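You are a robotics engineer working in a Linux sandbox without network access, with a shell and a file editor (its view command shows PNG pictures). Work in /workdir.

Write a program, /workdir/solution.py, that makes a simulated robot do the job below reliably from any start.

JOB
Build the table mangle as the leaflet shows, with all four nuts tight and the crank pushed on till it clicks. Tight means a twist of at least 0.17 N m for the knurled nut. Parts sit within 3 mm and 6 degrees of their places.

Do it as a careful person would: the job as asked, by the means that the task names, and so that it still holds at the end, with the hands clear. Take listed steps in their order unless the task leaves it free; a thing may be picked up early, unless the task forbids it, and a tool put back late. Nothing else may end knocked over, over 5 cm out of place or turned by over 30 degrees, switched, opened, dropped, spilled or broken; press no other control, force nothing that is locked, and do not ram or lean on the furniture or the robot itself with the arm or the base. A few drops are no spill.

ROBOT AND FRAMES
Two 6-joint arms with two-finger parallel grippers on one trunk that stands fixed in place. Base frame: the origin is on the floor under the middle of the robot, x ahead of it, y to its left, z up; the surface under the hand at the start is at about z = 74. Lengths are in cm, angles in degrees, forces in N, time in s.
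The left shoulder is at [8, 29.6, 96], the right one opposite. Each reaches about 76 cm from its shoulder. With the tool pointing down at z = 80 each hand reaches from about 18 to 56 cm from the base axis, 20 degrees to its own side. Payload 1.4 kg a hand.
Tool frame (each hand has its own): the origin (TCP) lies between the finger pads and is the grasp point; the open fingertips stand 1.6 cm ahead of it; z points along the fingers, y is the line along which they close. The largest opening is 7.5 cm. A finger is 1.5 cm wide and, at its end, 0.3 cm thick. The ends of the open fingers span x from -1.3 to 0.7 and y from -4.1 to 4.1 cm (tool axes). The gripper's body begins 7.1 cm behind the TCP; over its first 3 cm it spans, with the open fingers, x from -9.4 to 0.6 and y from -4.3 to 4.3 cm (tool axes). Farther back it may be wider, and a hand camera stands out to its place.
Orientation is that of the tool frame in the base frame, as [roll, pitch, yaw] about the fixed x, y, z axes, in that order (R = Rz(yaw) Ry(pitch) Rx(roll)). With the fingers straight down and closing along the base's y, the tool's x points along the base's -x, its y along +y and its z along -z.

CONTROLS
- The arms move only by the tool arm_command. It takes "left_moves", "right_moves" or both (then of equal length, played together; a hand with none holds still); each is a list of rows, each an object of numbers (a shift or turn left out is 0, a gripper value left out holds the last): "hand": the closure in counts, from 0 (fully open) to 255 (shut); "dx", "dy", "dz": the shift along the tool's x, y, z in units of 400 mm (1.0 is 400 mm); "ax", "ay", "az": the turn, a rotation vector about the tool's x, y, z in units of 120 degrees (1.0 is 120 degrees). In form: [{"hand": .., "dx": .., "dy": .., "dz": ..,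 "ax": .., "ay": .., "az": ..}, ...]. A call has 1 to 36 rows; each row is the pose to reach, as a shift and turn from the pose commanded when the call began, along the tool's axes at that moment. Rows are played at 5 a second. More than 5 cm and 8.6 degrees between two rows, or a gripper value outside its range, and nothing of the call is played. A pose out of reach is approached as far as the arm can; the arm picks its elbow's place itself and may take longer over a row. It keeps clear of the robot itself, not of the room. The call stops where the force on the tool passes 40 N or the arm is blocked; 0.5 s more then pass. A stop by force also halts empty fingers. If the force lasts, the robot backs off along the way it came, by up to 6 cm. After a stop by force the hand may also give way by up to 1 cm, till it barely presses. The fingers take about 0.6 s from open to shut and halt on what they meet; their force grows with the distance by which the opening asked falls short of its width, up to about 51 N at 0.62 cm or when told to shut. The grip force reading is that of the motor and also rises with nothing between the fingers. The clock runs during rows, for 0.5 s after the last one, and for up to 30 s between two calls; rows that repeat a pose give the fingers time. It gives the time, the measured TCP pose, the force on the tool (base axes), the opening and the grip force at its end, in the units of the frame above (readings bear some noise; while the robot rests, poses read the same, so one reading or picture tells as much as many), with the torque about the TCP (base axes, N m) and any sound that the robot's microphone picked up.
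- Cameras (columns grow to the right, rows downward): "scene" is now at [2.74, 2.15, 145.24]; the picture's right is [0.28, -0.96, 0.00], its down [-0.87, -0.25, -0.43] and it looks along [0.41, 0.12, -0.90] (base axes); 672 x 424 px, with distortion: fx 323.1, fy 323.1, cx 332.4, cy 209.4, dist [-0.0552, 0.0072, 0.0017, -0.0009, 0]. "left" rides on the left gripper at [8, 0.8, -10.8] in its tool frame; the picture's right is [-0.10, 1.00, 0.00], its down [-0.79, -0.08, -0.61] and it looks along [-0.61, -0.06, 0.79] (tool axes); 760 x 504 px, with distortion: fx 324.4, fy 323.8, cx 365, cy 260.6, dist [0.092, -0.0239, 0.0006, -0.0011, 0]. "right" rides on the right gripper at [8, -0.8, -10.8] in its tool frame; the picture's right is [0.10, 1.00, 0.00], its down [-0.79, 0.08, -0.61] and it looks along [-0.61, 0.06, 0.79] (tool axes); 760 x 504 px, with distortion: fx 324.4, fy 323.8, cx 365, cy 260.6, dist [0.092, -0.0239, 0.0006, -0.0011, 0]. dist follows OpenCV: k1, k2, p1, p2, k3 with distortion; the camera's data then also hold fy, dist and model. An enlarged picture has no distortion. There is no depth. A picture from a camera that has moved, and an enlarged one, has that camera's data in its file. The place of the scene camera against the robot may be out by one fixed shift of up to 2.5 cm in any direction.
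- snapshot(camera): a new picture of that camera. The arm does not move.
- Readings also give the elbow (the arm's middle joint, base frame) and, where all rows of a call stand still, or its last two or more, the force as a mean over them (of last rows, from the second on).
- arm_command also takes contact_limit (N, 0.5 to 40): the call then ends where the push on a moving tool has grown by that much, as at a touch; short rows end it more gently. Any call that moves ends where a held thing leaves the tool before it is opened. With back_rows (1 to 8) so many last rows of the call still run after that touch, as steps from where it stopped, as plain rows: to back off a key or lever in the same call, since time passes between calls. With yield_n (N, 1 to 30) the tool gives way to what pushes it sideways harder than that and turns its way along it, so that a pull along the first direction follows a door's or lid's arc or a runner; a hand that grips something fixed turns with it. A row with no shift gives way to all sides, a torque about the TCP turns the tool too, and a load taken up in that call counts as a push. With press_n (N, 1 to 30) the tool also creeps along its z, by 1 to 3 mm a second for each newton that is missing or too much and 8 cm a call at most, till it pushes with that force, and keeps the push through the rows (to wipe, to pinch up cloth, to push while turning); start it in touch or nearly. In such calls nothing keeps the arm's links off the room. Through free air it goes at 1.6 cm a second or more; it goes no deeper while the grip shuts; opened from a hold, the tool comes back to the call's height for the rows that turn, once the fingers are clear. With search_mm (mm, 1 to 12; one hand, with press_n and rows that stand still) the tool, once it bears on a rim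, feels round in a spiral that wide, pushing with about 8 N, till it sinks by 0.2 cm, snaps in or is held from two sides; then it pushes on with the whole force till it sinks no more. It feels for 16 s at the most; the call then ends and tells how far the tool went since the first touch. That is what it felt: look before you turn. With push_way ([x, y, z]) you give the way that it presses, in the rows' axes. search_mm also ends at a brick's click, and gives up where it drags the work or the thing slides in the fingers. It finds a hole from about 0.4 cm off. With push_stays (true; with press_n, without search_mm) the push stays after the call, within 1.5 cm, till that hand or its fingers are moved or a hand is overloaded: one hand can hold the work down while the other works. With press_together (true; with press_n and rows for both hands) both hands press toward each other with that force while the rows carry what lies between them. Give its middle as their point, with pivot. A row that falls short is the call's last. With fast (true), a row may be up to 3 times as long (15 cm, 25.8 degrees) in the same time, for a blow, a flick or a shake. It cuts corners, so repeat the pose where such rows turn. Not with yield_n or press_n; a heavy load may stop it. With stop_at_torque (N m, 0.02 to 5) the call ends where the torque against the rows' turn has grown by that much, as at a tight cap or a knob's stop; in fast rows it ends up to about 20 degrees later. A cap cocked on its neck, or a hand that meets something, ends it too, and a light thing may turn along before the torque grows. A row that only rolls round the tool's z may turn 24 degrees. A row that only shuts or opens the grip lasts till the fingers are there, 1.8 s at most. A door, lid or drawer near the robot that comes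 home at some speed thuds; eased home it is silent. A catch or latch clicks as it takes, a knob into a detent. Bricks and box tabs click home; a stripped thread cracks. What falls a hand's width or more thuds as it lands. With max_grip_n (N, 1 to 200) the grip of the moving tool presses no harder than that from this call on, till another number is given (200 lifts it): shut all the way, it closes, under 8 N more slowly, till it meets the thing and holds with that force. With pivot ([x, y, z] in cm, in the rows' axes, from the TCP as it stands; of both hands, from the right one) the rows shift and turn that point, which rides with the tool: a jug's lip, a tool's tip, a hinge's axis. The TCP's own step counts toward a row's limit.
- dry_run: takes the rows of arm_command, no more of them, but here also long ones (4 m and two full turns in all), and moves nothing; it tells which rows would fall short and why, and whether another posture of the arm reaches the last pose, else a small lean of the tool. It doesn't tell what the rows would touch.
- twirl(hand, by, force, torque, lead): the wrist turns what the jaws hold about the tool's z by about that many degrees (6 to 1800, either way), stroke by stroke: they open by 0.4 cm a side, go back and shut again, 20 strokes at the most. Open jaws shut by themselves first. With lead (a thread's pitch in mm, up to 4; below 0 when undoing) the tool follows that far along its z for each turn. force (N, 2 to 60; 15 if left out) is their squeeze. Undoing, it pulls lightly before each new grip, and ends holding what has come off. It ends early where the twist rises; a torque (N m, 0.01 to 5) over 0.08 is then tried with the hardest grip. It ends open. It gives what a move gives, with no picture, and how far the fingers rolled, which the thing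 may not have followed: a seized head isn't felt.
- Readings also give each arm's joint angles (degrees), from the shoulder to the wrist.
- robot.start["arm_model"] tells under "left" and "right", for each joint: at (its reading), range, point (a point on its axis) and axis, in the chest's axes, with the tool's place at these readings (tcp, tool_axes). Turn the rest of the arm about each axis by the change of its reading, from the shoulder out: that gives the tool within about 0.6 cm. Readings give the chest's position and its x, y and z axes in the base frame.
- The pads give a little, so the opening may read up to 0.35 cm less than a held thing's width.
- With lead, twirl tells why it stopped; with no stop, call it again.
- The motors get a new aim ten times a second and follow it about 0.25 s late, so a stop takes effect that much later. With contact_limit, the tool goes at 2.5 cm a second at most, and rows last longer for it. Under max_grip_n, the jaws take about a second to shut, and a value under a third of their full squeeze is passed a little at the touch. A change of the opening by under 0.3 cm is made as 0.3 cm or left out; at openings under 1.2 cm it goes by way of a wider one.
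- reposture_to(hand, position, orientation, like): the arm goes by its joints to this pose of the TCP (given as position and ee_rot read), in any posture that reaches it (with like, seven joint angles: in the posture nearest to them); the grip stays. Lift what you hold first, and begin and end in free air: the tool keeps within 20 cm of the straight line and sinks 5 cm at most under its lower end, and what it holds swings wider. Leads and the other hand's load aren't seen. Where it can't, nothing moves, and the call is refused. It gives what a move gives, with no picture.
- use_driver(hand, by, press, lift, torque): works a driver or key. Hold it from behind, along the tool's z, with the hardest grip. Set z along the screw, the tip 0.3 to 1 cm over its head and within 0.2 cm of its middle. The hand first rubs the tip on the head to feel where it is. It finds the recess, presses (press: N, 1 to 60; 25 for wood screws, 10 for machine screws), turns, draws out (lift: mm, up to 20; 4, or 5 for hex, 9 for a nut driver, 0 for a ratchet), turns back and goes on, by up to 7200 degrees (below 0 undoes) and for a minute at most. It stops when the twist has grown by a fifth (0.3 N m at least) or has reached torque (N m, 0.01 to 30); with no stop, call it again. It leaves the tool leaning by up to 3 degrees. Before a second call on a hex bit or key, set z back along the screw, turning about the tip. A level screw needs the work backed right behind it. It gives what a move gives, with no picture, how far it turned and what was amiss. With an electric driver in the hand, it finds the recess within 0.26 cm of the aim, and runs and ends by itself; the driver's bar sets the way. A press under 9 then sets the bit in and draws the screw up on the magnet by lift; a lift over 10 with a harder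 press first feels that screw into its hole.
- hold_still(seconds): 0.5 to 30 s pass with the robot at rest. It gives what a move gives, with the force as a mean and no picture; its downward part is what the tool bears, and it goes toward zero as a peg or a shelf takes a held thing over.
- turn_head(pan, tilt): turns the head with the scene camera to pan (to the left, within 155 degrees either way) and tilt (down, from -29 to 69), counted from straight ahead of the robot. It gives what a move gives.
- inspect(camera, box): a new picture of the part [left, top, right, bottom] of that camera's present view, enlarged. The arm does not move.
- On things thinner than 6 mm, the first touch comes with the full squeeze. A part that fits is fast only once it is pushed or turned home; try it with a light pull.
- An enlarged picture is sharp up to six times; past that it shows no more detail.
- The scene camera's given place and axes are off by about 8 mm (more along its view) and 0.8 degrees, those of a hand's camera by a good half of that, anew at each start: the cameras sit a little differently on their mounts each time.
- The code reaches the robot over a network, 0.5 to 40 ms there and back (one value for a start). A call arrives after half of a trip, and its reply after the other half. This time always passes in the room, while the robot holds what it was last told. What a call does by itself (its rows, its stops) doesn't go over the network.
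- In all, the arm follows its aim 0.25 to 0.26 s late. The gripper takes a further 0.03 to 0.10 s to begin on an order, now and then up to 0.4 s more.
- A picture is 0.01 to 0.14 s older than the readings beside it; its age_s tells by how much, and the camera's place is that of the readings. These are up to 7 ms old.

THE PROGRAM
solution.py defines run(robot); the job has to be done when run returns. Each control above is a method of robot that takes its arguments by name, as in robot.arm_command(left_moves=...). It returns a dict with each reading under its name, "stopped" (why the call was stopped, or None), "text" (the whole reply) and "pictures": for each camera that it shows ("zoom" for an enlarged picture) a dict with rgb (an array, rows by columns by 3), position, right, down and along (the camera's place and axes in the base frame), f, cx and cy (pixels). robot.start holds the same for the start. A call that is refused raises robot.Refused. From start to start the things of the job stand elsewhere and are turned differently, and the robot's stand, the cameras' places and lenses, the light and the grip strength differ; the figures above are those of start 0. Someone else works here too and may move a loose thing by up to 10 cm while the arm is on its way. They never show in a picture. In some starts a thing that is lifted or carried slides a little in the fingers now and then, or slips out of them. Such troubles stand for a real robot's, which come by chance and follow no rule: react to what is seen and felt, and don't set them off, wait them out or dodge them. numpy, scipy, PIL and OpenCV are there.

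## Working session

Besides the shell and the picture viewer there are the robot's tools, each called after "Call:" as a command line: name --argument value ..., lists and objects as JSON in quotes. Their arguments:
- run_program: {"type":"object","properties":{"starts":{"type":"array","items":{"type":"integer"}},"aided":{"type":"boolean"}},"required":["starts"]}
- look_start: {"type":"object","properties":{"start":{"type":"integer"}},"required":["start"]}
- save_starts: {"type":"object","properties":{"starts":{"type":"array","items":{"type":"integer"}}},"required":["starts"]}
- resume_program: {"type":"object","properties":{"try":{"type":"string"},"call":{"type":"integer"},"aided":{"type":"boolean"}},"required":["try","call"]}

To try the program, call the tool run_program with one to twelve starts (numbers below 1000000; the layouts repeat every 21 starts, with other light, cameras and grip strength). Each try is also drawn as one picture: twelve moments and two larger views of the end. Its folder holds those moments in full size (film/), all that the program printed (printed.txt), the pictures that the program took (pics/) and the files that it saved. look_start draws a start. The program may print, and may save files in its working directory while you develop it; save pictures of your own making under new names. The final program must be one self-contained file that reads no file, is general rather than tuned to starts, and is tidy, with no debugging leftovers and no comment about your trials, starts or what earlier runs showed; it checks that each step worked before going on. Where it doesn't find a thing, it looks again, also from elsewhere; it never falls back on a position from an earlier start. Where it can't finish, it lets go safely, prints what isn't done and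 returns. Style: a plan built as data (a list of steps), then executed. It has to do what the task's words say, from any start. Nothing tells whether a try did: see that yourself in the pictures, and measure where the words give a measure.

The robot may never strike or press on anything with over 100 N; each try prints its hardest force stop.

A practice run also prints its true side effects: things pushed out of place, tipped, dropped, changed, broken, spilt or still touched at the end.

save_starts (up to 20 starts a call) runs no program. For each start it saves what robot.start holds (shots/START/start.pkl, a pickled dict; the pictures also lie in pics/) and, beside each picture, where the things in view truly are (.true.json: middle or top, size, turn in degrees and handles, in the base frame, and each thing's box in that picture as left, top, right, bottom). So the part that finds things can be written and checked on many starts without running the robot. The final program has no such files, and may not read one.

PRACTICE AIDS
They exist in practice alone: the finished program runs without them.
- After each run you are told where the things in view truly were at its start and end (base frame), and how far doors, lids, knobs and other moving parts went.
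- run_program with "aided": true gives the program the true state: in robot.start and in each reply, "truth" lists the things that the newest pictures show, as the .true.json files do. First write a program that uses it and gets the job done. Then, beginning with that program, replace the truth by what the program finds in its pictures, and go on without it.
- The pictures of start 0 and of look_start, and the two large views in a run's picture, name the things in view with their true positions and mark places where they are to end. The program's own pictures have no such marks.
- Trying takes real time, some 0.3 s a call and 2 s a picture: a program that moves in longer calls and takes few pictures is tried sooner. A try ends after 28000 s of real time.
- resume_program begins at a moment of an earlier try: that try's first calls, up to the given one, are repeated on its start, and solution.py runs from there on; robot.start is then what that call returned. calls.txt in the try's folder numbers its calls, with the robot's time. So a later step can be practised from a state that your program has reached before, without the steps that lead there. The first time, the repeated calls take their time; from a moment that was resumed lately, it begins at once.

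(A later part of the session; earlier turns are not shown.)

```bash
cd /workdir/dev; cat arm.py; cat look.py
```

```text
from space import *
from functools import lru_cache
from scipy.optimize import least_squares

# ---------------------------------------------------------------- driving an arm

JOINT_PACE = np.array([1.5, 1.5, 1.5, 2.5, 3., 5.])
JOINT_SPREAD = np.array([12., 18, 20, 25, 20, 30])
JOINT_STIFFNESS = np.array([320., 320, 320, 15, 15, 10])
# The errors of the left arm: joint offsets, sag of four joints, shift and turn of the tool, shift and turn of the foot.
# The offsets of the wrist's three joints come with a move of the foot that keeps the fingertips near their readings.
ERROR_MEAN = np.array([0.05, 0.47, 0.13, 0, 0, 0, 0.38, 0.27, 0.69, -0.52, 0.04, 0, -0.11, -0.07, -0.11, 0, 0.23, 0.11, 0, 0, -0.72, -0.06])
ERROR_SPREAD = np.r_[[0.08] * 3, 2.4, 1.7, 2.1, [0.15] * 4, [0.06] * 3, 0.15, 0.15, 0.3, [0.06] * 6]
ERROR_COUPLING = np.c_[np.zeros((3, 16)), [(0.39, -0.01, -0.07, 0.01, -0.01, 0), (-0.02, -0.13, -0.02, -0.04, -0.03, -0.25),
                                           (0, 0.07, 0, 0, 0, -0.02)]]
ERROR_SIGNS = {side: np.r_[[1] * 10, [1, sign, 1, sign, 1, sign] * 2] for side, sign in SIDES.items()}


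class Trouble(Exception):
    """Something did not work out; the step may be tried again."""


class NoGrip(Trouble):
    """A thing lies where no hand can take it."""


class Astray(Trouble):
    """The frame does not stand where the map has it."""


def reading_pose(reply, side):
    R = Rotation.from_euler('xyz', reply[side + '_ee_rot'], degrees=True).as_matrix()
    return pose(R, reply[side + '_position'])


HAND_EXTRAS = Shape([box(-10, -7.3, -1.5, 1.5, -11.5, -8.6), box(-4.4, 8, -0.9, 0.9, -12.6, -11.2),
                     box(-1.15, 1.15, -2.1, 2.1, -1.15, 1.15).moved(shift(8.8, 0, -11.8) @ turn_y(-37.7)),
                     cone(2, (-4.4, 0), 2.8, 2.8, -14, -8.6, n=12)])


@lru_cache(None)
def _hand(tenths):
    solids = fingers(tenths / 10)
    whole = Shape(solids, spacing=0.12)
    sharp = (whole.points[:, 2] > -5) & (whole.points[:, [0, 2]].max(1) > -3)
    rest = np.vstack([skin(solids[-1:] + HAND_EXTRAS.solids, 1.4), HAND_EXTRAS.solids[2].corners])
    return Shape(solids, layout=tuple(a[sharp] for a in whole.layout), doubt=0.04), finger_skin(tenths / 10), rest


def hand(opening):
    """The hand's shape, and points on its fingers and on the rest of it."""
    return _hand(int(round(opening * 10)))


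class Arm:
    """One arm with its camera. Poses are true ones: the readings corrected by the arm's fitted errors."""

    def __init__(self, robot, side):
        self.robot, self.side, self.reply = robot, side, robot.start
        self.commanded = self.measured = reading_pose(self.reply, side)
        self.camera = robot.start['pictures'][side]
        self.given_mount = self.mount = inv(self.measured) @ View(self.camera).T
        self.errors, self.sag = ERROR_MEAN * ERROR_SIGNS[side], np.zeros(6)
        self.held = self.grip = self.width = self.in_hand = self.destination = self.other = self.tint = None
        self.rng, self.shunned, self.clicked = np.random.default_rng(0), [], False

    def __getitem__(self, name):
        return self.reply[f'{self.side}_{name}']

    @property
    def q(self):
        return solve_joints(self.side, self.measured)[0]

    @property
    def T(self):
        return self.pose(self.q)

    @property
    def aim(self):
        """Where the tool has been told to be."""
        return self.pose(solve_joints(self.side, self.commanded)[0])

    @property
    def opening(self):
        return min(FULL_OPENING, max(0., self['width']))

    def slack(self, q, errors):
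        """How far the joints truly stand from their readings."""
        fore, wrist = np.radians(q[..., 1] + q[..., 2]), np.radians(q[..., 1:4].sum(-1))
        hand_out, swing = np.sin(wrist) * np.sin(np.radians(q[..., 4])), np.cos(wrist) * np.cos(np.radians(q[..., 4]))
        none = 0 * fore
        loads = np.stack([none, np.sin(np.radians(q[..., 1])), np.sin(fore), hand_out, swing, none], -1)
        return errors[:6] + loads * np.r_[0, errors[6:10], 0]

    def ends(self, errors):
        """How the whole arm is moved at its foot, and the tool at its end."""
        tool_move, foot_move = (twist(np.r_[e[:3], np.radians(e[3:])]) for e in (errors[10:16], errors[16:]))
        return shift(*foot(self.side)) @ foot_move @ shift(*-foot(self.side)), tool_move

    def pose(self, q, errors=None):
        e = self.errors if errors is None else errors
        foot_move, tool_move = self.ends(e)
        return foot_move @ chain(self.side, q + self.slack(q, e))[0] @ tool_move

    def joints(self, T):
        """The readings that put the tool at these poses, and the room left to the limits."""
        e, (foot_move, tool_move) = self.errors, self.ends(self.errors)
        true, room = solve_joints(self.side, inv(foot_move) @ T @ inv(tool_move))
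        q = true - self.slack(true - self.slack(true, e), e)
        bend = np.radians(q[..., 2]) - math.atan2(6, 24.5)
        stretch = np.where(true[..., 2] > 13.8, np.degrees(bend) / 2.5, room)
        return q, np.minimum(np.minimum(q - RANGES[:, 0], RANGES[:, 1] - q).min(-1), stretch)

    def free(self, q, relief, opening, margin=0., load=None, shy=True):
        """Whether the arm, with a load given by points in the tool's frame, is clear at these joint angles."""
        T, balls = self.pose(q), chain(self.side, q)[1]
        _, finger_points, body_points = hand(opening)
        ok = (relief.clear(apply(T, finger_points), 0.1 + margin) & relief.clear(balls, 4.2 + min(margin, 1.)) &
              relief.clear(apply(T, body_points), 0.35 + margin + min(margin, 0.25), 0.3 + margin) &
              (np.minimum(q - RANGES[:, 0], RANGES[:, 1] - q).min(-1) > 1.5))
        if load is not None:
            ok &= relief.clear(apply(T, load), max(0.2, margin), margin)
        if shy:
            mine = np.concatenate([balls, apply(T, HAND_BALLS)], -2)
            ok &= np.linalg.norm(mine[..., None, :] - self.other.balls(), axis=-1).min((-1, -2)) > 11
        return ok

    def shuns(self, T):
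        """How often the arm has failed near each of some poses."""
        return sum(np.linalg.norm((T - U)[..., :3, :] * (7, 7, 7, 1), axis=(-1, -2)) < 4 for U in self.shunned)

    def balls(self):
        T, balls = chain(self.side, self.q)
        return np.vstack([balls, apply(T, HAND_BALLS)])

    def bulk(self, spare):
        """The arm and its hand as things that may be in a camera's way."""
        T, balls = chain(self.side, self.q)
        joints = [foot(self.side), balls[0], balls[5], balls[1], balls[2], apply(T, (-4.4, 0, -12))]
        links = [tube(a - 2 * unit(b - a), b + 2 * unit(b - a), 3.2) for a, b in [*zip(joints, joints[1:]), (balls[2], balls[4])]]
        return [(Shape(links), np.eye(4), spare), (hand(self.opening)[0], self.T, 0.15), (HAND_EXTRAS, self.T, 0.15)]

    def take_reply(self, reply):
        for arm in (self, self.other):
            arm.reply, arm.measured = reply, reading_pose(reply, arm.side)
            arm.clicked |= 'snap' in reply['text'] or 'click' in reply['text']
        return reply

    def play(self, commands, closure=None, **options):
        """Plays commanded poses as rows. Returns why the arm stopped, or None."""
        while len(commands):
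            steps = untwist(inv(self.commanded) @ commands[:36])
            steps = np.c_[steps[:, :3] / 40, np.degrees(steps[:, 3:]) / 120]
            n = int(np.argmax(np.r_[np.maximum(np.abs(steps[:, :3]).max(1), np.linalg.norm(steps[:, 3:], axis=1)), 2] > 1))
            rows = [dict(zip(('dx', 'dy', 'dz', 'ax', 'ay', 'az'), map(float, step))) for step in steps[:n]]
            if closure is not None:
                rows[0]['hand'] = closure
            stopped = self.take_reply(self.robot.arm_command(**{self.side + '_moves': rows}, **options))['stopped']
            self.commanded, commands = (self.measured, []) if stopped else (commands[n - 1], commands[n:])
            if stopped:
                return stopped
        return None

    def rest(self):
        """Waits till the arm has stopped swaying."""
        for count in range(6):
            before = self.measured
            self.take_reply(self.robot.hold_still(seconds=0.5))
            trace('rest', count, gap(before, self.measured)) if gap(before, self.measured)[0] > 0.08 else 0  #DEV
            if gap(before, self.measured)[0] < 0.08:
                break

    def settle(self):
        """After a move through free air, a command that the arm did not follow has been cut short by the robot."""
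        self.rest()
        distance, angle = gap(self.commanded, self.measured)
        if (distance > 0.5 or angle > 2) and (self.held is None or self.held.kind.small):
            self.commanded = self.measured
        self.sag = np.zeros(6)
        self.learn_sag()

    def glide(self, goals, step=1.5, **options):
        """Straight lines through some poses. Returns why the arm stopped, or None."""
        stops = [self.aim] + list(np.reshape(goals, (-1, 4, 4)))
        q, room = self.joints(np.concatenate([between(a, b, step, 3 * step if step < 2 else 8) for a, b in zip(stops, stops[1:])]))
        if room.min() < 0:
            raise Trouble('a straight move leaves the reach of the arm')
        return self.play(chain(self.side, q)[0], **options)

    def move(self, goals, step=1.5, **options):
        stopped = self.glide(goals, step, **options)
        if stopped:
            raise Trouble(f'the {self.side} arm was stopped: {stopped}')

    def withdraw(self, T, step=1.):
        """Moves straight toward a pose, as far as the arm reaches."""
        way = between(self.aim, T, 0.5)
        count = np.argmin(np.r_[self.joints(way)[1] > 0.5, False])
        if count:
            self.move(way[count - 1], step)

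    def sweep_through(self, poses, closure=None, **options):
        """Works the fingers where the tool stands, then plays poses as rows. Returns why the arm stopped, or None."""
        return self.play(np.array([self.commanded, *chain(self.side, self.joints(np.array(poses))[0])[0]]), closure, **options)

    def reach(self, T, step=1.):
        """A short straight move through free air that allows for the arm's sag."""
        self.move([T @ inv(twist(self.sag))] * 2, step)
        self.rest()
        self.check_arrival()
        self.learn_sag()

    def check_arrival(self):
        """Raises Trouble if the robot has held the tool back from a pose in free air."""
        if gap(self.commanded, self.measured)[0] > (0.7 if self.held is None or self.held.kind.small else 2.5):
            self.shunned.append(self.aim)
            self.commanded = self.measured
            raise Trouble(f'the {self.side} arm does not get where it is sent')

    def feel(self, T, step=0.5, limit=16.):
        """A slow straight move that ends at a touch. Returns whether it went all the way."""
        return not self.glide([T @ inv(twist(self.sag))] * 2, step, contact_limit=limit)

    def strain(self, T, force):
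        """How far the joints give, in degrees, when the tool pushes with some force at a pose."""
        q = self.joints(T)[0][..., None, :]
        levers = (chain(self.side, q + np.eye(6) / 2)[0] - chain(self.side, q - np.eye(6) / 2)[0])[..., :3, 3]
        return np.degrees(np.degrees(levers @ force) / 100 / JOINT_STIFFNESS)

    def push(self, T, *forces):
        """Holds the tool at a pose while it pushes with one force after another. Returns why it stopped, or None."""
        q = self.joints(T)[0]
        stops = [solve_joints(self.side, self.commanded)[0]] + [q + self.strain(T, force) for force in forces]
        rows = np.vstack([line_of(a, b, (0.3, 0.3, 0.3, 2, 2, 2))[1:] for a, b in zip(stops, stops[1:])] + [stops[-1]] * 2)
        return self.play(chain(self.side, rows)[0])

    def learn_sag(self):
        excess = untwist(inv(self.aim) @ self.T) - self.sag
        size = np.linalg.norm(excess[:3]) + 15 * np.linalg.norm(excess[3:])
        self.sag = self.sag + excess * size ** 2 / (size ** 2 + 0.3 ** 2)

    def travel(self, T, relief, opening=None):
        """Goes to a pose round everything on the table."""
        goal, room = self.joints(T)
        start = solve_joints(self.side, self.commanded)[0]
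        load = None if self.held is None else apply(self.in_hand, self.held.kind.skin)
        width = self.opening if opening is None else max(opening, self.opening)
        ends = np.array([start, goal])
        for margin in (2., 1.2, 0.6, 0.3, 0.):
            if room > 0 and self.free(ends, relief, width, margin, load)[int(not margin):].all():
                route = find_route(start, goal, lambda q: self.free(q, relief, width, margin, load),
                                   JOINT_PACE, JOINT_SPREAD, self.rng, 150)
                if route:
                    break
        else:
            raise Trouble(f'no free way for the {self.side} arm')
        step, commands = 3.5 if self.held is None else 2.2, []
        for a, b in zip(route, route[1:]):
            fine = chain(self.side, line_of(a, b, 1.))[0]
            steps = np.array([gap(p, q) for p, q in zip(fine, fine[1:])]) / (step, 7.)
            n = max(1, math.ceil(steps.max() * len(steps)))
            commands += list(chain(self.side, np.linspace(a, b, n + 1)[list(range(1, n + 1)) + [n]])[0])
        stopped = self.play(np.array(commands), None if opening is None else closure_for(opening))
        if stopped:
            raise Trouble(f'the {self.side} arm was stopped: {stopped}')
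        self.settle()

    def back_off(self, relief):
        """Draws the tool out of whatever it is close to, by the shortest straight way that ends in free air."""
        load = None if self.held is None else apply(self.in_hand, self.held.kind.skin)
        self.commanded, T = self.measured, self.T
        ways = unit([(0, 0, 1), (0, 0, 1) - T[:3, 2], -T[:3, 2], (0, 0, 1) + unit(foot(self.side) - T[:3, 3])])
        goals = np.array([shift(*way * length) @ T for length in np.arange(0, 14) for way in ways])
        q, room = self.joints(goals)
        ok = (room > 0) & self.free(q, relief, self.opening, 0.6, load, shy=False)
        if ok.any() and not ok[0]:
            self.move(goals[np.argmax(ok)], 1.)

    def open(self, opening):
        self.play(np.array([self.commanded] * 2), closure_for(opening))

    def close(self, force):
        self.play(np.array([self.commanded] * 4), 255, max_grip_n=force)

    def look(self, points=None, spare=1., area=None):
        """An enlarged picture that shows some points or an area of the camera's picture, or else all of it."""
        if points is not None:
            area = picture_box(self.camera, apply(inv(self.T @ self.mount), points), spare)
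        area = area or [0, 0, *self.camera['rgb'].shape[1::-1]]
        picture = self.robot.inspect(camera=self.side, box=area)['pictures']['zoom']
        view = View(picture)
        self.measured = view.T @ inv(self.given_mount)
        view.q, view.tool = self.q, self.T
        view.T, view.cover = view.tool @ self.mount, [(hand(self.opening)[0], view.tool, 0.12), (ROBOT_BODY, np.eye(4), 0.2)]
< truncated lines 295-335 >
...2 * (camera['dist'][0] + r2 * camera['dist'][1])) * camera['f'] + (camera['cx'], camera['cy'])
    border = spare * camera['f'] / Y[:, 2:]
    lo, hi = (uv - border).min(0).clip(0, size), (uv + border).max(0).clip(0, size)
    half = size / 2 * np.clip(((hi - lo) / size).max(), 1 / 6, 1)
    middle = ((lo + hi) / 2).clip(half, size - half)
    return [int(v) for v in np.round(np.r_[middle - half, middle + half])]


def fit_errors(arms, sightings):
    """Fits the arms' errors to sightings, and returns the shift and turn of the map that goes with them.

    A sighting is (arm, joint angles, pose of the tool on the map, root of its information)."""
    n = len(ERROR_SPREAD)
    groups = [(k, arm, *map(np.array, list(zip(*own))[1:]))
              for k, arm in enumerate(arms) for own in [[s for s in sightings if s[0] is arm]] if own]

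    def correction(x):
        return shift(40 + x[-3], x[-2]) @ turn_z(x[-1]) @ shift(-40)

    def misfits(x):
        errors = x[:2 * n].reshape(2, n) * [ERROR_SIGNS[arm.side] for arm in arms] - ERROR_MEAN
        out = [((errors - errors[:, 3:6] @ ERROR_COUPLING) / ERROR_SPREAD).ravel(), x[2 * n:] / (3, 3, 1)]
        for k, arm, q, seen, roots in groups:
            e = (roots @ untwist(inv(correction(x) @ seen) @ arm.pose(q, x[k * n:k * n + n]))[..., None])[..., 0]
            out.append((e / (1 + (e ** 2).mean(1, keepdims=True) / 4) ** 0.35).ravel())
        return np.concatenate(out)

    x = least_squares(misfits, np.r_[arms[0].errors, arms[1].errors, 0, 0, 0], x_scale='jac', max_nfev=40).x
    arms[0].errors, arms[1].errors = x[:n], x[n:2 * n]
    return correction(x)
from find import *

# ---------------------------------------------------------------- looking round

SCENE_TILES = [[x, y, x + 240, y + 151] for y in (0, 136, 273) for x in (0, 216, 432)]
LANDMARKS = (FRAME, BOARD, RAIL, PEG_BOARD, TOP_ROLLER, DRIVE_ROLLER)
LARGE = (RAIL, DRIVE_ROLLER, TOP_ROLLER, BOARD, PEG_BOARD, PAN, CRANK)
UNKNOWN_TABLE = Shape([box(16, 100, -70, 110, TABLE, TABLE + STUD_TOP + 1)])


class Lookout(Stock):
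    """The robot's cameras and the arms that carry them."""

    def __init__(self, robot):
        super().__init__()
        self.robot, self.rng = robot, np.random.default_rng(1)
        self.left, self.right = self.arms = Arm(robot, 'left'), Arm(robot, 'right')
        self.left.other, self.right.other = self.right, self.left
        self.scene = self.scene_tint = self.last_place = None
        self.scene_fix, self.frame_in_scene, self.sightings = np.eye(4), np.eye(4), []

    def relief(self, *without):
        if not self.things:
            return Relief([(UNKNOWN_TABLE, np.eye(4))])
        out = list(without) + [arm.held for arm in self.arms]
        return Relief([(t.shape, t.T) for t in self.things if t not in out])

    def carry(self, T):
        super().carry(T)
        self.scene_fix = T @ self.scene_fix
        self.sightings = [(arm, q, T @ seen, root) for arm, q, seen, root in self.sightings]

    def park(self, arm, swing=115):
        swing *= SIDES[arm.side]
        T = tool(swing, 8, 0, foot(arm.side) + apply(turn_z(swing), (21, 0, 5)))
        if gap(arm.T, T)[0] > 3:
            arm.travel(T, self.relief())

    def go(self, arm, T, opening=None, relief=None):
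        """Takes an arm to a pose, with the other one out of its way."""
        other = arm.other
        if np.linalg.norm(other.balls()[:, None] - np.linspace(foot(arm.side), T[:3, 3], 6), axis=2).min() < 28:
            self.park(other, 45)
        arm.travel(T, relief or self.relief(), opening)

    def scene_view(self, points=None, spare=2., shade=3.):
        """The whole scene in a sharp picture, or the part of it that shows some points.

        What lies less than shade from the arms counts as hidden."""
        if points is None:
            self.scene = self.robot.snapshot(camera='scene')['pictures']['scene']
            view = stitch(self.scene, [self.robot.inspect(camera='scene', box=b)['pictures']['zoom'] for b in SCENE_TILES])
        else:
            area = picture_box(self.scene, apply(inv(self.scene_fix @ View(self.scene).T), points), spare)
            view = View(self.robot.inspect(camera='scene', box=area)['pictures']['zoom'])
        view.T, view.cover = self.scene_fix @ view.T, [(ROBOT_BODY, np.eye(4), 0.5)] + self.left.bulk(shade) + self.right.bulk(shade)
        return view

    def scan(self, view, point, tint, *without, detail=22.):
        """Makes a view of the table near a point ready for a search for unknown things."""
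        steps = np.arange(-1, 1, 0.02) * 0.6 * view.size[0] / view.f * np.linalg.norm(view.T[:3, 3] - point)
        region = np.array([(point[0] + a, point[1] + b, TABLE) for a in steps for b in steps])
        scan = Scan(view.shrunk(detail * np.linalg.norm(view.T[:3, 3] - point) / view.f), region, tint)
        self.screen(scan, *without)
        return scan

    def map_table(self):
        """Finds the table and the large things on it with the scene camera."""
        for arm in self.arms:
            self.park(arm)
        ahead = heading(self.robot.start['pictures']['scene']['along'])
        for pan in (ahead, 20., 45., -5.):
            self.robot.turn_head(pan=float(pan), tilt=58.)
            view = self.scene_view()
            view.cover, self.things = [], []
            scan = Scan(view, TABLE_MIDDLE)
            self.outline, self.scene_tint = scan.table(), scan.white[1:]
            for kind in (FRAME, LEAFLET, BOARD, PEG_BOARD, RAIL):
                self.find_large(scan, kind, 1.5)
            if self.of_kind(FRAME):
                break
        else:
            self.things = []
            raise Trouble('the frame is not to be seen')
        for _ in range(2):
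            T = true_level(view, self.things) @ inv(view.T)
            self.carry(T)
            view.T = T @ view.T
        self.things, scan = [], Scan(view, TABLE_MIDDLE)
        for kind in (FRAME, LEAFLET):
            self.find_large(scan, kind)
        shown = scan.table()
        scan.keep_to(shown)
        self.outline = cv2.boxPoints(cv2.minAreaRect(shown)).astype(float)
        for kind in LARGE:
            self.find_large(scan, kind)
        trace('map', *[t.kind.name for t in self.things], view=view, items=[(t.shape, t.T) for t in self.things])  #DEV
        if not self.of_kind(FRAME):
            self.things = []
            raise Trouble('the frame is not to be seen')

    def take_in(self, scan, enlarge, farthest):
        """Adds the missing things that a scan shows, and notes the bare table in it."""
        for kind in self.missing(LARGE):
            self.find_large(scan, kind, 0.3)
        self.find_small(scan, enlarge)
        low, high = scan.view.project(self.grid), scan.view.project(self.grid + (0, 0, 2))
        self.seen |= (scan.view.inside(low, 8) & scan.view.inside(high, 8) & ~lookup(scan.hidden, low) &
                      (np.linalg.norm(self.grid - scan.eye, axis=-1) < farthest))
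        trace('missing', *[k.name for k in self.missing()], view=scan.view, items=[(t.shape, t.T) for t in self.things])  #DEV

    def survey(self):
        """Checks the map against the scene camera and looks for what is missing."""
        for arm in self.arms:
            self.park(arm)
        view = self.scene_view()
        scan = Scan(view, TABLE_MIDDLE, self.scene_tint)
        self.screen(scan)
        scan.keep_to(self.outline)
        self.take_in(scan, lambda point: self.scan(self.scene_view(point[None]), point, self.scene_tint), 150)

    def refind_frame(self):
        """Looks for the frame afresh with the scene camera."""
        for arm in self.arms:
            self.park(arm)
        scan = Scan(self.scene_view(), TABLE_MIDDLE, self.scene_tint)
        spots = table_grid(0.7, self.frame.T[:2, 3] - 13, self.frame.T[:2, 3] + 13).reshape(-1, 3)
        found = scan.best(FRAME, spots, 0.5, 8)
        if found and found[0].score > 0.25:
            self.set_frame(on_table(level(FRAME.nearest(found[0].T, self.frame.T))))

    def take_stock(self, kinds):
        """Looks for the missing things of some kinds."""
        for search in (self.survey, lambda: self.sweep(kinds, self.last_place)):
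            if self.missing(kinds):
                search()

    def viewpoints(self, arm, points, near, far, margin=3., n=4000):
        """Reachable tool poses from which the camera sees most of some points, with their joint angles."""
        u, middle = self.rng.uniform, points.mean(0)
        outward = heading(middle - foot(arm.side))
        R = (spin(2, np.radians(outward + u(-115, 115, n))) @ spin(1, np.radians(u(-42, 25, n))) @
             spin(0, np.radians(u(-25, 25, n))) @ TOOL_DOWN[:3, :3])
        aim = apply(arm.mount, unit(np.c_[u(-0.3, 0.3, n), u(-0.3, 0.5, n), np.ones(n)]) * u(near, far, (n, 1)))
        T = np.tile(np.eye(4), (n, 1, 1))
        T[:, :3, :3], T[:, :3, 3] = R, middle - (R @ aim[..., None])[..., 0]
        q, room = arm.joints(T)
        T, q = T[room > 5], q[room > 5]
        ok = arm.free(q, self.relief(), FULL_OPENING, margin, shy=False)
        T, q = T[ok][:300], q[ok][:300]
        camera = View(arm.camera, arm.mount)
        uv = camera.pixels(apply(inv(T @ arm.mount), points))
        seen = camera.inside(uv, 15) & (lookup(camera.mask(hand(FULL_OPENING)[0], np.eye(4)), uv) == 0)
        eyes = np.repeat((T @ arm.mount)[:, :3, 3], len(points), 0)
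        for shape, U in [(ROBOT_BODY, np.eye(4))] + [(t.shape, t.T) for t in self.things if not t.kind.small]:
            if shape.distance(apply(inv(U), points)).mean() > 0.3:
                X = apply(inv(U), np.tile(points, (len(T), 1)))
                seen &= ~shape.blocks(X, apply(inv(U), eyes), 0.2).reshape(seen.shape)
        share = seen.mean(1)
        ok = (share > 0.85 * share.max(initial=0)) & (share > 0.2)
        return T[ok], q[ok]

    def visit(self, points, near, far, arms=None):
        """Brings a hand's camera to where it looks down on some points. Returns the arm, or None."""
        middle = points.mean(0)
        for arm in arms or sorted(self.arms, key=lambda a: np.linalg.norm(middle - foot(a.side)) - 8 * (a is self.left)):
            for stretch in (1, 1.6):
                T, q = self.viewpoints(arm, points, near, far * stretch) if arm.held is None else ([], [])
                if len(T):
                    rays = (T @ arm.mount)[:, :3, 3] - middle
                    cost = (np.abs(unit(rays)[:, 2] - 0.82) * 200 + np.linalg.norm(rays, axis=1) * 2 +
                            np.abs(q - arm.q)[:, 3:].max(1) / 4)
                    self.go(arm, T[np.argmin(cost)], FULL_OPENING)
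                    return arm
        return None

    def sweep(self, kinds, near=None, looks=10):
        """Looks with the hands' cameras at the unseen parts of the table till some kinds are all found."""
        reach = np.min([np.linalg.norm((self.grid - foot(side))[..., :2], axis=-1) for side in SIDES], 0)
        open_ = (inset(self.outline, self.grid) > -3) & (reach < 70) & (self.relief().under(self.grid, 0.6) < TABLE + 1.3 + 3 * self.dropped)
        for _ in range(looks):
            wanted = self.missing(kinds)
            unseen = open_ & ~self.seen
            if not wanted or not unseen.any():
                break
            likely = [near] if near is not None else [t.centre for t in self.things if t.kind.small == wanted[0].small]
            distance = np.linalg.norm(self.grid[:, :, None, :2] - np.array(likely + [foot('left')])[:, :2], axis=-1)
            weight = unseen * (0.02 + np.exp(-distance[..., :max(1, len(likely))].min(-1) / (8 if wanted[0].small else 25)))
            weight = cv2.GaussianBlur(weight, (0, 0), 3 if wanted[0].small else 6) * unseen
            middle = self.grid.reshape(-1, 3)[np.argmax(weight)]
            patch = unseen & (np.linalg.norm(self.grid - middle, axis=-1) < 10)
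            points = self.grid[patch][::max(1, patch.sum() // 25)] + (0, 0, 1)
            open_ &= np.linalg.norm(self.grid - middle, axis=-1) > 5
            arm = self.visit(points, 22, 30)
            if arm:
                view = arm.look(points, 5 if wanted[0].small else 14)
                self.take_in(self.scan(view, middle, arm.tint, detail=13),
                             lambda point: self.scan(arm.look(point[None], 3.5), point, arm.tint), 50)

    def sight(self, arm, thing, spread):
        """Finds a landmark although the camera may point some degrees wrong, and learns the arm's errors from it."""
        view = arm.look(apply(thing.T, thing.shape.corners), 1 + spread / 2)
        eye = shift(*view.T[:3, 3])
        grid = np.arange(-spread, spread + 0.1, 1.5)
        starts = [eye @ pose(rot(view.T[:3, :3] @ np.radians([a, b, 0]))) @ inv(eye) @ thing.T for a in grid for b in grid]
        score, T, information = best_fit([view], thing.shape, starts, stiffness(2, 3), 0.45, self.cover(thing))
        trace('sight', arm.side, thing.kind.name, score, gap(T, thing.T), view=view, items=[(thing.shape, T)])  #DEV
        if score < 0.42:
            return False
        A = adjoint(inv(view.tool) @ T)
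        doubt = A @ (np.linalg.inv(information) + np.linalg.inv(stiffness(0.12, 0.25))) @ A.T
        root = np.linalg.cholesky(np.linalg.inv(doubt + np.linalg.inv(stiffness(0.08, 0.2)))).T
        self.sightings.append((arm, view.q, thing.T @ inv(T) @ view.tool, root))
        if arm.tint is None:
            arm.tint = Scan(view, table_grid(0.5).reshape(-1, 3)).white[1:]
        self.carry(fit_errors(self.arms, self.sightings))
        return True

    def calibrate(self, arm, count):
        """Looks at landmarks from poses spread over the arm's reach."""
        marks = [t for t in self.of_kind(*LANDMARKS) if np.linalg.norm((t.centre - foot(arm.side))[:2]) < 62 or t is self.frame]
        for _ in range(count + 4):
            known = [s[1] for s in self.sightings if s[0] is arm]
            if len(known) >= count:
                break
            options = []
            for thing in [self.frame] if len(known) < 2 else self.rng.permutation(marks)[:3]:
                skin = apply(thing.T, thing.kind.skin[::len(thing.kind.skin) // 20])
                T, q = self.viewpoints(arm, skin, 20, 34 if known and thing is not self.frame else 55, 3. if known else 7.)
                apart = np.linalg.norm((q[:, None] - np.array(known + [arm.q])) * (2, 1, 1, 1, 1.5, 0.7), axis=2).min(1)
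                options += [(a - np.abs(p - arm.q).max() / 5, U, thing) for a, U, p in zip(apart, T, q)]
            if options:
                _, T, thing = max(options, key=lambda o: o[0])
                self.go(arm, T, FULL_OPENING)
                self.sight(arm, thing, 3 if len(known) > 1 else 9)
        if sum(s[0] is arm for s in self.sightings) < count / 2:
            raise Trouble(f'the {arm.side} camera does not find the things that the scene camera shows')
```

```bash
cd /workdir/dev; cat space.py; cat build.py; ls e*.py; cat e11.py e13.py; cat h1.py; cat t7.py; free -m; nproc
```

```text
from parts import *

# ---------------------------------------------------------------- free space

CELL, CORNER, CELLS = 0.2, np.array([-40., -90.]), (720, 1040)
ROBOT_BODY = Shape([box(-4, 16, -42, 42, 79, 85)] + [cone(2, foot(side)[:2], 4.5, 4.5, 85, 99) for side in SIDES])
ROBOT_NECK = Shape([cone(2, (0, 0), 5, 5, 85, 152)])


def cell_of(X):
    ij = np.round((X[..., :2] - CORNER) / CELL).astype(int)
    return np.clip(ij[..., 0], 0, CELLS[0] - 1), np.clip(ij[..., 1], 0, CELLS[1] - 1)


def stamp(heights, shape, T):
    """Raises a height map to the top of a shape."""
    for solid in shape.solids:
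        corners = apply(T, solid.corners)
        (i0, i1), (j0, j1) = cell_of(np.array([corners.min(0) - CELL, corners.max(0) + CELL]))
        x, y = np.ogrid[i0:i1 + 1, j0:j1 + 1]
        top, bottom = np.inf, -np.inf
        for a, b, c, d in solid.planes @ inv(T):
            z = (CELL / 2 * math.hypot(a, b) - d - a * (x * CELL + CORNER[0]) - b * (y * CELL + CORNER[1]))
            if c >= 0:
                top = np.minimum(top, z / max(c, 1e-6))
            else:
                bottom = np.maximum(bottom, z / min(c, -1e-6))
        top = np.where(top >= bottom, np.minimum(top, corners[:, 2].max()), 0)
        heights[i0:i1 + 1, j0:j1 + 1] = np.maximum(heights[i0:i1 + 1, j0:j1 + 1], top)


def disc(radius):
    n = int(radius + 0.5)
    return (np.hypot(*np.ogrid[-n:n + 1, -n:n + 1]) <= radius + 0.3).astype(np.uint8)


class Relief:
    """Height map of the table, the robot's trunk and some shapes."""

    def __init__(self, items):
        self.heights = np.full(CELLS, TABLE, np.float32)
        for shape, T in items + [(ROBOT_BODY, np.eye(4)), (ROBOT_NECK, np.eye(4))]:
            stamp(self.heights, shape, T)
        self._swollen = {}

    def under(self, X, radius):
        """The greatest height within a radius of each point."""
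        pool = 1 if radius < 1.5 else 4
        if radius not in self._swollen:
            heights = self.heights.reshape(CELLS[0] // pool, pool, -1, pool).max((1, 3))
            self._swollen[radius] = cv2.dilate(heights, disc(radius / CELL / pool))
        i, j = cell_of(X)
        return self._swollen[radius][i // pool, j // pool]

    def clear(self, X, radius, above=None):
        """Whether balls about the points (last but one axis) all stay above the relief."""
        return (X[..., 2] - (radius if above is None else above) > self.under(X, radius)).all(-1)


def line_of(a, b, pace):
    """Steps from a to b, both included, none longer than pace in any coordinate."""
    return np.linspace(a, b, max(1, math.ceil(np.max(np.abs(b - a) / pace))) + 1)


def find_route(a, b, free, pace, spread, rng, tries=500):
    """Corners of a short route from a to b along which free holds, or None."""
    def open_between(p, q):
        steps = line_of(p, q, pace)[1:-1]
        return not len(steps) or (free(steps[::3]).all() and free(steps).all())

    def length(route):
        return np.linalg.norm(np.diff(route, axis=0) / pace, axis=1).sum()

    if open_between(a, b):
        return [a, b]
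    trees = [([a], [0]), ([b], [0])]
    for n in range(tries):
        centres = a + rng.uniform(-0.1, 1.1, (24, 1)) * (b - a)
        samples = centres + rng.normal(size=centres.shape) * spread * (0.3 + min(1.5, n / 60))
        samples = samples[free(samples)]
        if not len(samples):
            continue
        joined = []
        for nodes, parents in trees:
            nearest = np.argsort(np.linalg.norm((np.array(nodes) - samples[0]) / pace, axis=1))[:2]
            parent = next((k for k in nearest if open_between(nodes[k], samples[0])), None)
            if parent is not None:
                nodes.append(samples[0])
                parents.append(parent)
                branch, k = [samples[0]], parent
                while k:
                    branch, k = branch + [nodes[k]], parents[k]
                joined.append(branch + [nodes[0]])
        if len(joined) == 2:
            route = joined[0][::-1] + joined[1][1:]
            break
    else:
        return None
    for _ in range(40):
        if len(route) == 2:
            break
        k = rng.integers(1, len(route) - 1)
        middle = route[k] + rng.uniform(0.1, 0.6) * (route[k - 1] + rng.uniform() * (route[k + 1] - route[k - 1]) - route[k])
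        for shorter in (route[:k] + route[k + 1:], route[:k] + [middle] + route[k + 1:]):
            changed = shorter[k - 1:k + 1 + len(shorter) - len(route) + 1]
            if length(shorter) < length(route) and all(map(open_between, changed, changed[1:])):
                route = shorter
                break
    return route
import re,sys
MODS='geo kin parts space arm see find look shop move job'.split()
def build(tail=None,final=False):
    imports=[];body=[]
    import os
    for m in [m for m in MODS if os.path.exists(f'/workdir/dev/{m}.py')]+([] if final else ['devtools'])+([tail] if tail else []):
        for l in open(f'/workdir/dev/{m}.py').read().rstrip().split('\n')+['','']:
            if re.match(r'from (%s|devtools) import \*'%'|'.join(MODS),l): continue
            if re.match(r'(import|from) \w',l):
                if l not in imports: imports.append(l)
                continue
            if final and l.rstrip().endswith('#DEV'): continue
            body.append(l)
    imports.sort(key=lambda l:(l.split()[1].split('.')[0] in('cv2','numpy','scipy'),l.startswith('from'),l))
    doc=open('/workdir/dev/doc.txt').read() if final else ''
    s=doc+'\n'.join(imports)+'\n\n'+'\n'.join(body).rstrip()+'\n'
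    s=re.sub(r'\n{4,}','\n\n\n',s)
    compile(s,'solution.py','exec');open('/workdir/solution.py','w').write(s);print(len(s.split('\n')),'lines')
if __name__=='__main__': build(None if sys.argv[1]=='final' else sys.argv[1],sys.argv[1]=='final')
e1.py
e10.py
e11.py
e12.py
e13.py
e2.py
e3.py
e4.py
e5.py
e6.py
e7.py
e8.py
e9.py
ed.py
from devtools import *
@guarded
def run(robot):
    shop=Fitter(robot);DEV['shop']=shop
    shop.prepare();save_state(shop,'map')
    do_steps(shop,robot,range(23),6)
    shop.clear_hands()
    if robot.truth: truth(robot,'')
from devtools import *
@guarded
def run(robot):
    shop=load_state('041_start33/state_4.pkl',robot)
    do_steps(shop,robot,[21,22],4)
from devtools import *
import glob,sys
def dv(run,n):
    d='/workdir/runs/'+run;m=pickle.load(open(d+'/dbg/%03d.pkl'%n,'rb'))
    js=[(f,json.load(open(f))) for f in sorted(glob.glob(d+'/pics/*_zoom.json'))]
    ref=cv2.imread(d+'/dbg/%03d.jpg'%n).astype(float)
    c=[(np.abs(cv2.imread(f[:-4]+'png')-ref).mean(),f,j) for f,j in js if abs(j['f']-m['f'])<.6 and abs(j['cx']-m['c'][0])<.6 and abs(j['cy']-m['c'][1])<.6]
    _,f,j=min(c,key=lambda x:x[0]);v=View(dict(j,rgb=cv2.imread(f[:-4]+'png')[...,::-1]),m['T'])
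    v.tool,v.items,v.width,v.file=m['tool'],m['items'],m['width'],f
    if v.tool is not None: v.cover=[(hand(v.width)[0],v.tool,.12)]
    return v
if __name__=='__main__':
  out=[]
  for run,n in [('037_start33',170),('037_start30',56),('037_start37',28),('037_start33',172),('037_start33',190),('037_start30',52)]:
    v=dv(run,n);tool_=next(t for t in (pickle.load(open('/workdir/runs/%s/dbg/%03d.pkl'%(run,k),'rb'))['tool'] for k in range(n,0,-1)) if t is not None)
    S=[box(-10, -7.3, -1.5, 1.5, -11.5, -8.6),box(-2, 7, -0.9, 0.9, -12.6, -11.2),box(6.8, 9.2, -1.8, 1.8, -12, -9.6),cone(2, (-4.4, 0), 2.8, 2.8, -14, -8.6, n=12)]
    if len(sys.argv)>1: S=eval(sys.argv[1])
    c=v.project(apply(tool_,(3,0,-11)));k=3
    M=np.array([[k,0,250-k*c[0]],[0,k,250-k*c[1]]]);img=cv2.warpAffine((255*(v.rgb/255.)**.6).astype(np.uint8),M,(500,500),flags=cv2.INTER_CUBIC)
    for s in S:
        uv=(v.project(apply(tool_,s.corners))-c)*k+250
        for e in s.edges: cv2.line(img,tuple(int(a) for a in uv[e[0]]),tuple(int(a) for a in uv[e[1]]),(0,255,0),1,cv2.LINE_AA)
    out.append(img[...,::-1])
  cv2.imwrite('../pics/m.png',np.vstack([np.hstack(out[:3]),np.hstack(out[3:])]))
import builtins
builtins.UNITS=UNITS
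builtins.trace=lambda *a,view=None,items=():print(*[round(x,2) if isinstance(x,float) else x for x in a]) if os.environ.get('V') else None
builtins.traceback=traceback
from h1 import *
class R: start={}
shop=load_state('041_start33/state_4.pkl',R);arm=shop.left
step=PLAN[21];crank=shop.of_kind(CRANK)[0]
print(level(shop.frame.T),shop.frame.T[:3,3])
relief=shop.relief(crank)
st=shop.stations(step,relief)
station,k,turn,g=cheapest(list(st))
print(k,turn,g,station.costs[k,turn,g],station.T[:3,3],inv(shop.frame.T)@station.T)
arm=shop.arms[k]
arm.in_hand=inv(CRANK.grips[g]);place=shift(*-step.way*st[station])@inv(shop.frame.T)@station.T
for length in np.arange(0.5,10,1):
    T=shop.on_way(arm,step,place,length);q,room=arm.joints(T)
    load=apply(arm.in_hand,CRANK.skin);P=apply(T,load)
    print(length,T[:3,3],q,room,[arm.free(q,relief,2.5,m,None,False) for m in (0,.3,1.2)],[arm.free(q,relief,2.5,m,load,False) for m in (0,.3,1.2)],(P[:,2]-relief.under(P,.2)).min(), inv(shop.frame.T)[:3,:3]@(P[np.argmin(P[:,2]-relief.under(P,.2))]-shop.frame.T[:3,3]))
               total        used        free      shared  buff/cache   available
Mem:            3984         338        3682          13         177        3646
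Swap:              0           0           0
2
```

```bash
cd /workdir/dev; cat devtools.py; sed -n 290,340p arm.py; cat ../L
```

```text
from job import *
import pickle,time,os,traceback,io,json
np.set_printoptions(precision=2,suppress=True,linewidth=200)
UNITS=np.array([1,1,1,57.3,57.3,57.3])
DEV=dict(log=None,n=0,calls=0,t0=time.time(),robot=None)
def overlay(view,items):
    img=view.rgb.copy()
    for sh,T in items:
        t=Trace(view,sh,T,.1,in_sight(view,sh,T,(),700))
        for u,c in zip(t.uv,t.contour): cv2.circle(img,tuple(int(a) for a in np.round(u*16)),10,(0,255,0) if c else (0,255,255),-1,cv2.LINE_AA,4)
    return img
def trace(*a,view=None,items=()):
    if DEV['log'] is None: DEV['log']=open('log.txt','w');os.makedirs('dbg',exist_ok=True)
    def f(x):
        if isinstance(x,(float,np.floating)): return '%.2f'%x
        if isinstance(x,tuple): return '('+' '.join(map(f,x))+')'
        if isinstance(x,np.ndarray) and x.ndim==1: return '['+' '.join('%.2f'%v for v in x)+']'
        return str(x)
    s='c%d %s'%(DEV['calls'],' '.join(map(f,a)))
    if view is not None:
        DEV['n']+=1;s+=' #%d'%DEV['n'];cv2.imwrite('dbg/%03d.jpg'%DEV['n'],overlay(view,items)[...,::-1],[1,85])
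        pickle.dump(dict(call=getattr(view,'call',None),T=view.T,f=view.f,c=view.c,tool=getattr(view,'tool',None),width=getattr(view,'width',None),items=[T for _,T in items],text=s),open('dbg/%03d.pkl'%DEV['n'],'wb'))
    print(s,file=DEV['log'],flush=True)
class Counted:
    def __init__(s,r): s._r=r;s.start=r.start;s.Refused=r.Refused;s.truth={}
    def __getattr__(s,name):
        f=getattr(s._r,name)
        def g(**k):
            r=f(**k);DEV['calls']+=1;s.last=r
            if r.get('truth'): s.truth=r['truth']
            if r.get('stopped') or name in('twirl',) or any(w in r.get('text','') for w in('sound','click','thud','crack','heard','short','reach','clear','itself')): trace('REPLY',name,{a:b for a,b in k.items() if 'moves' not in a},' | '.join(l for l in r['text'].split('\n') if not l.startswith(('left_','right_','chest','head','truth','left joints','right joints')))[:600])
            return r
        return g
_look=Arm.look
def _look2(self,*a,**k):
    v=_look(self,*a,**k);v.call=DEV['calls'];v.width=self.opening;return v
Arm.look=_look2
NAMES={'mangle frame':FRAME,'coil spring':SPRING,'wide peg board':PEG_BOARD,**{k.name:k for k in PARTS}}
def from_truth(t):
    k=NAMES[t['name']];c=np.array(t['centre'])
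    R=turn_z(t['yaw']-90) if 'roller' in k.name else turn_z(t['yaw'])
    return Thing(k,shift(*c)@R@shift(*-k.shape.centre))
class _P(pickle.Pickler):
    def persistent_id(s,o):
        if isinstance(o,Kind): return ('kind',o.name)
        if isinstance(o,Counted): return ('robot',0)
        if isinstance(o,Shape):
            for k in PARTS+FIXTURES:
                if k.shape is o: return ('shape',k.name)
        if isinstance(o,type) and o.__module__==Shop.__module__: return ('class',o.__name__)
        if isinstance(o,dict) and 'pictures' in o and 'text' in o: return ('reply',0)
def save_state(shop,tag):
    shop.left.take_reply(shop.robot.hold_still(seconds=0.5))
    with open('state_%s.pkl'%tag,'wb') as f:
        _P(f).dump((DEV['calls'],shop))
    trace('STATE',tag,'t=%.0f'%shop.left.reply['t'],'real=%.0f'%(time.time()-DEV['t0']))
def load_state(path,robot):
    class U(pickle.Unpickler):
        def persistent_load(s,p):
            K={k.name:k for k in PARTS+FIXTURES}
            return {'kind':lambda:K[p[1]],'shape':lambda:K[p[1]].shape,'robot':lambda:robot,'class':lambda:globals()[p[1]],'reply':lambda:robot.start}[p[0]]()
    DEV['calls'],shop=U(open('/workdir/runs/'+path,'rb')).load();shop.__class__=Fitter;DEV['shop']=shop
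    shop.dropped=getattr(shop,'dropped',False);shop.frame_in_scene=getattr(shop,'frame_in_scene',np.eye(4))
    for a in shop.arms: a.shunned=getattr(a,'shunned',[]);a.clicked=getattr(a,'clicked',False);a.measured=reading_pose(robot.start,a.side) if a.side+'_position' in robot.start else a.measured
    if len(shop.left.errors)!=len(ERROR_MEAN):
        for a in shop.arms: a.errors=ERROR_MEAN*ERROR_SIGNS[a.side]
        shop.carry(fit_errors(shop.arms,shop.sightings))
    return shop
def upright(shop):
    for t in shop.of_kind(WOOD):
        if t.T[2,2]<-.5: t.T=t.T@TURNED_OVER
REC=[]
_play=Arm.play
def _play2(self,commands,*a,**k):
    r=_play(self,commands,*a,**k)
    REC.append((DEV['calls'],self.side,np.array(commands[-1]),self.measured,np.array(self['wrist_force']),np.array(self['torque']),self['width'],r))
    return r
Arm.play=_play2
def guarded(f):
    def run(robot):
        robot=Counted(robot)
        try: f(robot)
        except Exception: trace(traceback.format_exc())
        pickle.dump(REC,open('rec.pkl','wb'));trace('END real=%.0f'%(time.time()-DEV['t0']))
    return run
def dbg_view(run,n):
    import glob
    d=glob.glob('/workdir/runs/%03d_*'%run)[0];m=pickle.load(open(d+'/dbg/%03d.pkl'%n,'rb'))
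    js=[(f,json.load(open(f))) for f in sorted(glob.glob(d+'/pics/*_zoom.json'))]
    ref=cv2.imread(d+'/dbg/%03d.jpg'%n).astype(float)
    c=[(np.abs(cv2.imread(f[:-4]+'png')-ref).mean(),f,j) for f,j in js if abs(j['f']-m['f'])<.6 and abs(j['cx']-m['c'][0])<.6 and abs(j['cy']-m['c'][1])<.6]
    _,f,j=min(c,key=lambda x:x[0]);v=View(dict(j,rgb=cv2.imread(f[:-4]+'png')[...,::-1]),m['T'])
    v.tool,v.items,v.width,v.file=m['tool'],m['items'],m['width'],f
    if v.tool is not None: v.cover=[(hand(v.width)[0],v.tool,.12)]
    return v
def truth(robot,*names,fresh=True):
    t=robot.snapshot(camera='scene')['truth'] if fresh else robot.truth;F=[x for x in t if x['name']=='mangle frame'][0];c=np.array(F['centre'])-(0,0,10.7)
    yaw=F['yaw'] if 'shop' not in DEV or abs(wrap(F['yaw']-level(DEV['shop'].frame.T)[2]))<90 else F['yaw']+180
    for x in t:
        if any(n in x['name'] for n in names):
            p=apply(turn_z(-yaw),np.array(x['centre'])-c)
            if abs(p[1])<11 and abs(p[0])<26: trace('  TRUE',x['name'],p,wrap(x['yaw']-yaw),'tilt',x.get('tilt'),np.array(x.get('foot_top_z',[74,74]))-74)
def frame_truth(shop,T):
    if not shop.robot.truth: return []
    F=[x for x in shop.robot.snapshot(camera='scene')['truth'] if x['name']=='mangle frame'][0];c=apply(T,FRAME.shape.centre)
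    return ['TRUE',np.array(F['centre'])-c,(F['yaw']-level(T)[2]+90)%180-90,'tilt',F.get('tilt')]
_gauge=Fitter.gauge
def _gauge2(self,arm,first):
    _gauge(self,arm,first);t=self.robot.truth;th=arm.held
    F=[x for x in t if x['name']=='mangle frame'] if t else []
    c=[x for x in t if NAMES.get(x['name']) is th.kind] if F else []
    if c:
        F=F[0];yaw=F['yaw']+180*(abs(wrap(F['yaw']-level(self.frame.T)[2]))>90);mine=apply(inv(self.frame.T),th.centre)
        e=min([mine-apply(turn_z(-yaw),np.array(x['centre'])-F['centre']+(0,0,10.7)) for x in c],key=np.linalg.norm);trace('  ERR',th.kind.name,e,'tilt',np.degrees(np.arccos(abs(th.T[2,2]))),[x.get('tilt') for x in c])
Fitter.gauge=_gauge2
def do_steps(shop,robot,steps,tries=4):
    for i in steps:
        trace('STEP',i,PLAN[i].action,PLAN[i].kind.name)
        try: shop.persist(getattr(shop,PLAN[i].action),PLAN[i],tries=tries)
        except Exception as e:
            trace('FAILED',i,traceback.format_exc() if not isinstance(e,Trouble) else e)
            try: shop.recover(e)
            except Exception: trace(traceback.format_exc())
            if i<6: raise
        if robot.truth and i: truth(robot,PLAN[i].kind.name,*['drive']*(i>20))
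        save_state(shop,str(i))
        picture = self.robot.inspect(camera=self.side, box=area)['pictures']['zoom']
        view = View(picture)
        self.measured = view.T @ inv(self.given_mount)
        view.q, view.tool = self.q, self.T
        view.T, view.cover = view.tool @ self.mount, [(hand(self.opening)[0], view.tool, 0.12), (ROBOT_BODY, np.eye(4), 0.2)]
        return view

    def find_mount(self):
        """Fits the camera's place on the hand to the outlines of the fingers."""
        sights = []
        for opening in (2.5, FULL_OPENING):
            self.open(opening)
            view = self.look(area=[130, 150, 600, 462])
            view.T = self.given_mount
            sights.append((view, hand(self.opening)[0]))
        hold = stiffness((0.25, 0.25, 0.5), 0.3, self.given_mount)
        slack = hold / 30
        view, shape = sights[-1]
        starts = [shift(*self.given_mount[:3, :3] @ (a, b, 0)) for a in (-0.4, 0, 0.4) for b in (-0.4, 0, 0.4)]
        fits = [fit_pose([view], shape, T, (0.6, 0.4, 0.2), (np.eye(4), hold))[0] for T in starts]
        T = max(fits, key=lambda T: edge_score([view], shape, T, 0.04))
        for reach in (0.2, 0.1, 0.06):
            outlines = [(view, shape, *in_sight(view, shape, T, most=900)) for view, shape in sights]
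            traces = [Trace(view, shape, T, reach, (index[rim], rim[rim])) for view, shape, index, rim in outlines]
            for _ in range(4):
                information, pull = slack, slack @ untwist(inv(T))
                for H, g in (t.equations(T, 0.3) for t in traces):
                    information, pull = information + H, pull + g
                T = T @ twist(np.linalg.solve(information, pull))
        self.mount = inv(T) @ self.given_mount


HAND_BALLS = np.array([[0., 0, -1], [-6, 0, -6], [-1, 0, -6], [6.5, 0, -11], [-4.4, 0, -12]])


def closure_for(opening):
    return int(round(255 * (1 - min(opening, FULL_OPENING) / FULL_OPENING)))


def picture_box(camera, Y, spare):
    """The part of a camera's picture that shows points given in its frame, with some centimetres to spare."""
    Y = Y[Y[:, 2] > 1] if (Y[:, 2] > 1).any() else np.array([[0., 0, 1]])
    size = np.array(camera['rgb'].shape[1::-1], float)
    xy = (Y[:, :2] / Y[:, 2:]).clip(-1.3, 1.3)
    r2 = (xy ** 2).sum(1, keepdims=True)
    uv = xy * (1 + r2 * (camera['dist'][0] + r2 * camera['dist'][1])) * camera['f'] + (camera['cx'], camera['cy'])
    border = spare * camera['f'] / Y[:, 2:]
    lo, hi = (uv - border).min(0).clip(0, size), (uv + border).max(0).clip(0, size)
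    half = size / 2 * np.clip(((hi - lo) / size).max(), 1 / 6, 1)
    middle = ((lo + hi) / 2).clip(half, size - half)
    return [int(v) for v in np.round(np.r_[middle - half, middle + half])]
#!/bin/bash
# L run-pattern from to [exclude-regex]
cd /workdir; d=$(ls -d runs/$1|tail -1); awk -v a=${2:-0} -v b=${3:-99999} '{n=substr($1,2)+0; if ($1 ~ /^c[0-9]+$/) on=(n>=a&&n<=b); if(on) print}' $d/log.txt | grep -v -e ' large ' -e ' sight ' | grep -E -v "${4:-XXXX}" | sed 's/-0\.00/0/g; s/0\.00/0/g; s/ 0\./ ./g; s/-0\./-./g; s/\[0\./[./g; s/wooden bearing/wood/; s/brass bearing/brass/; s/knurled nut/nut/; s/sag .*//' | cut -c1-${W:-170}
```

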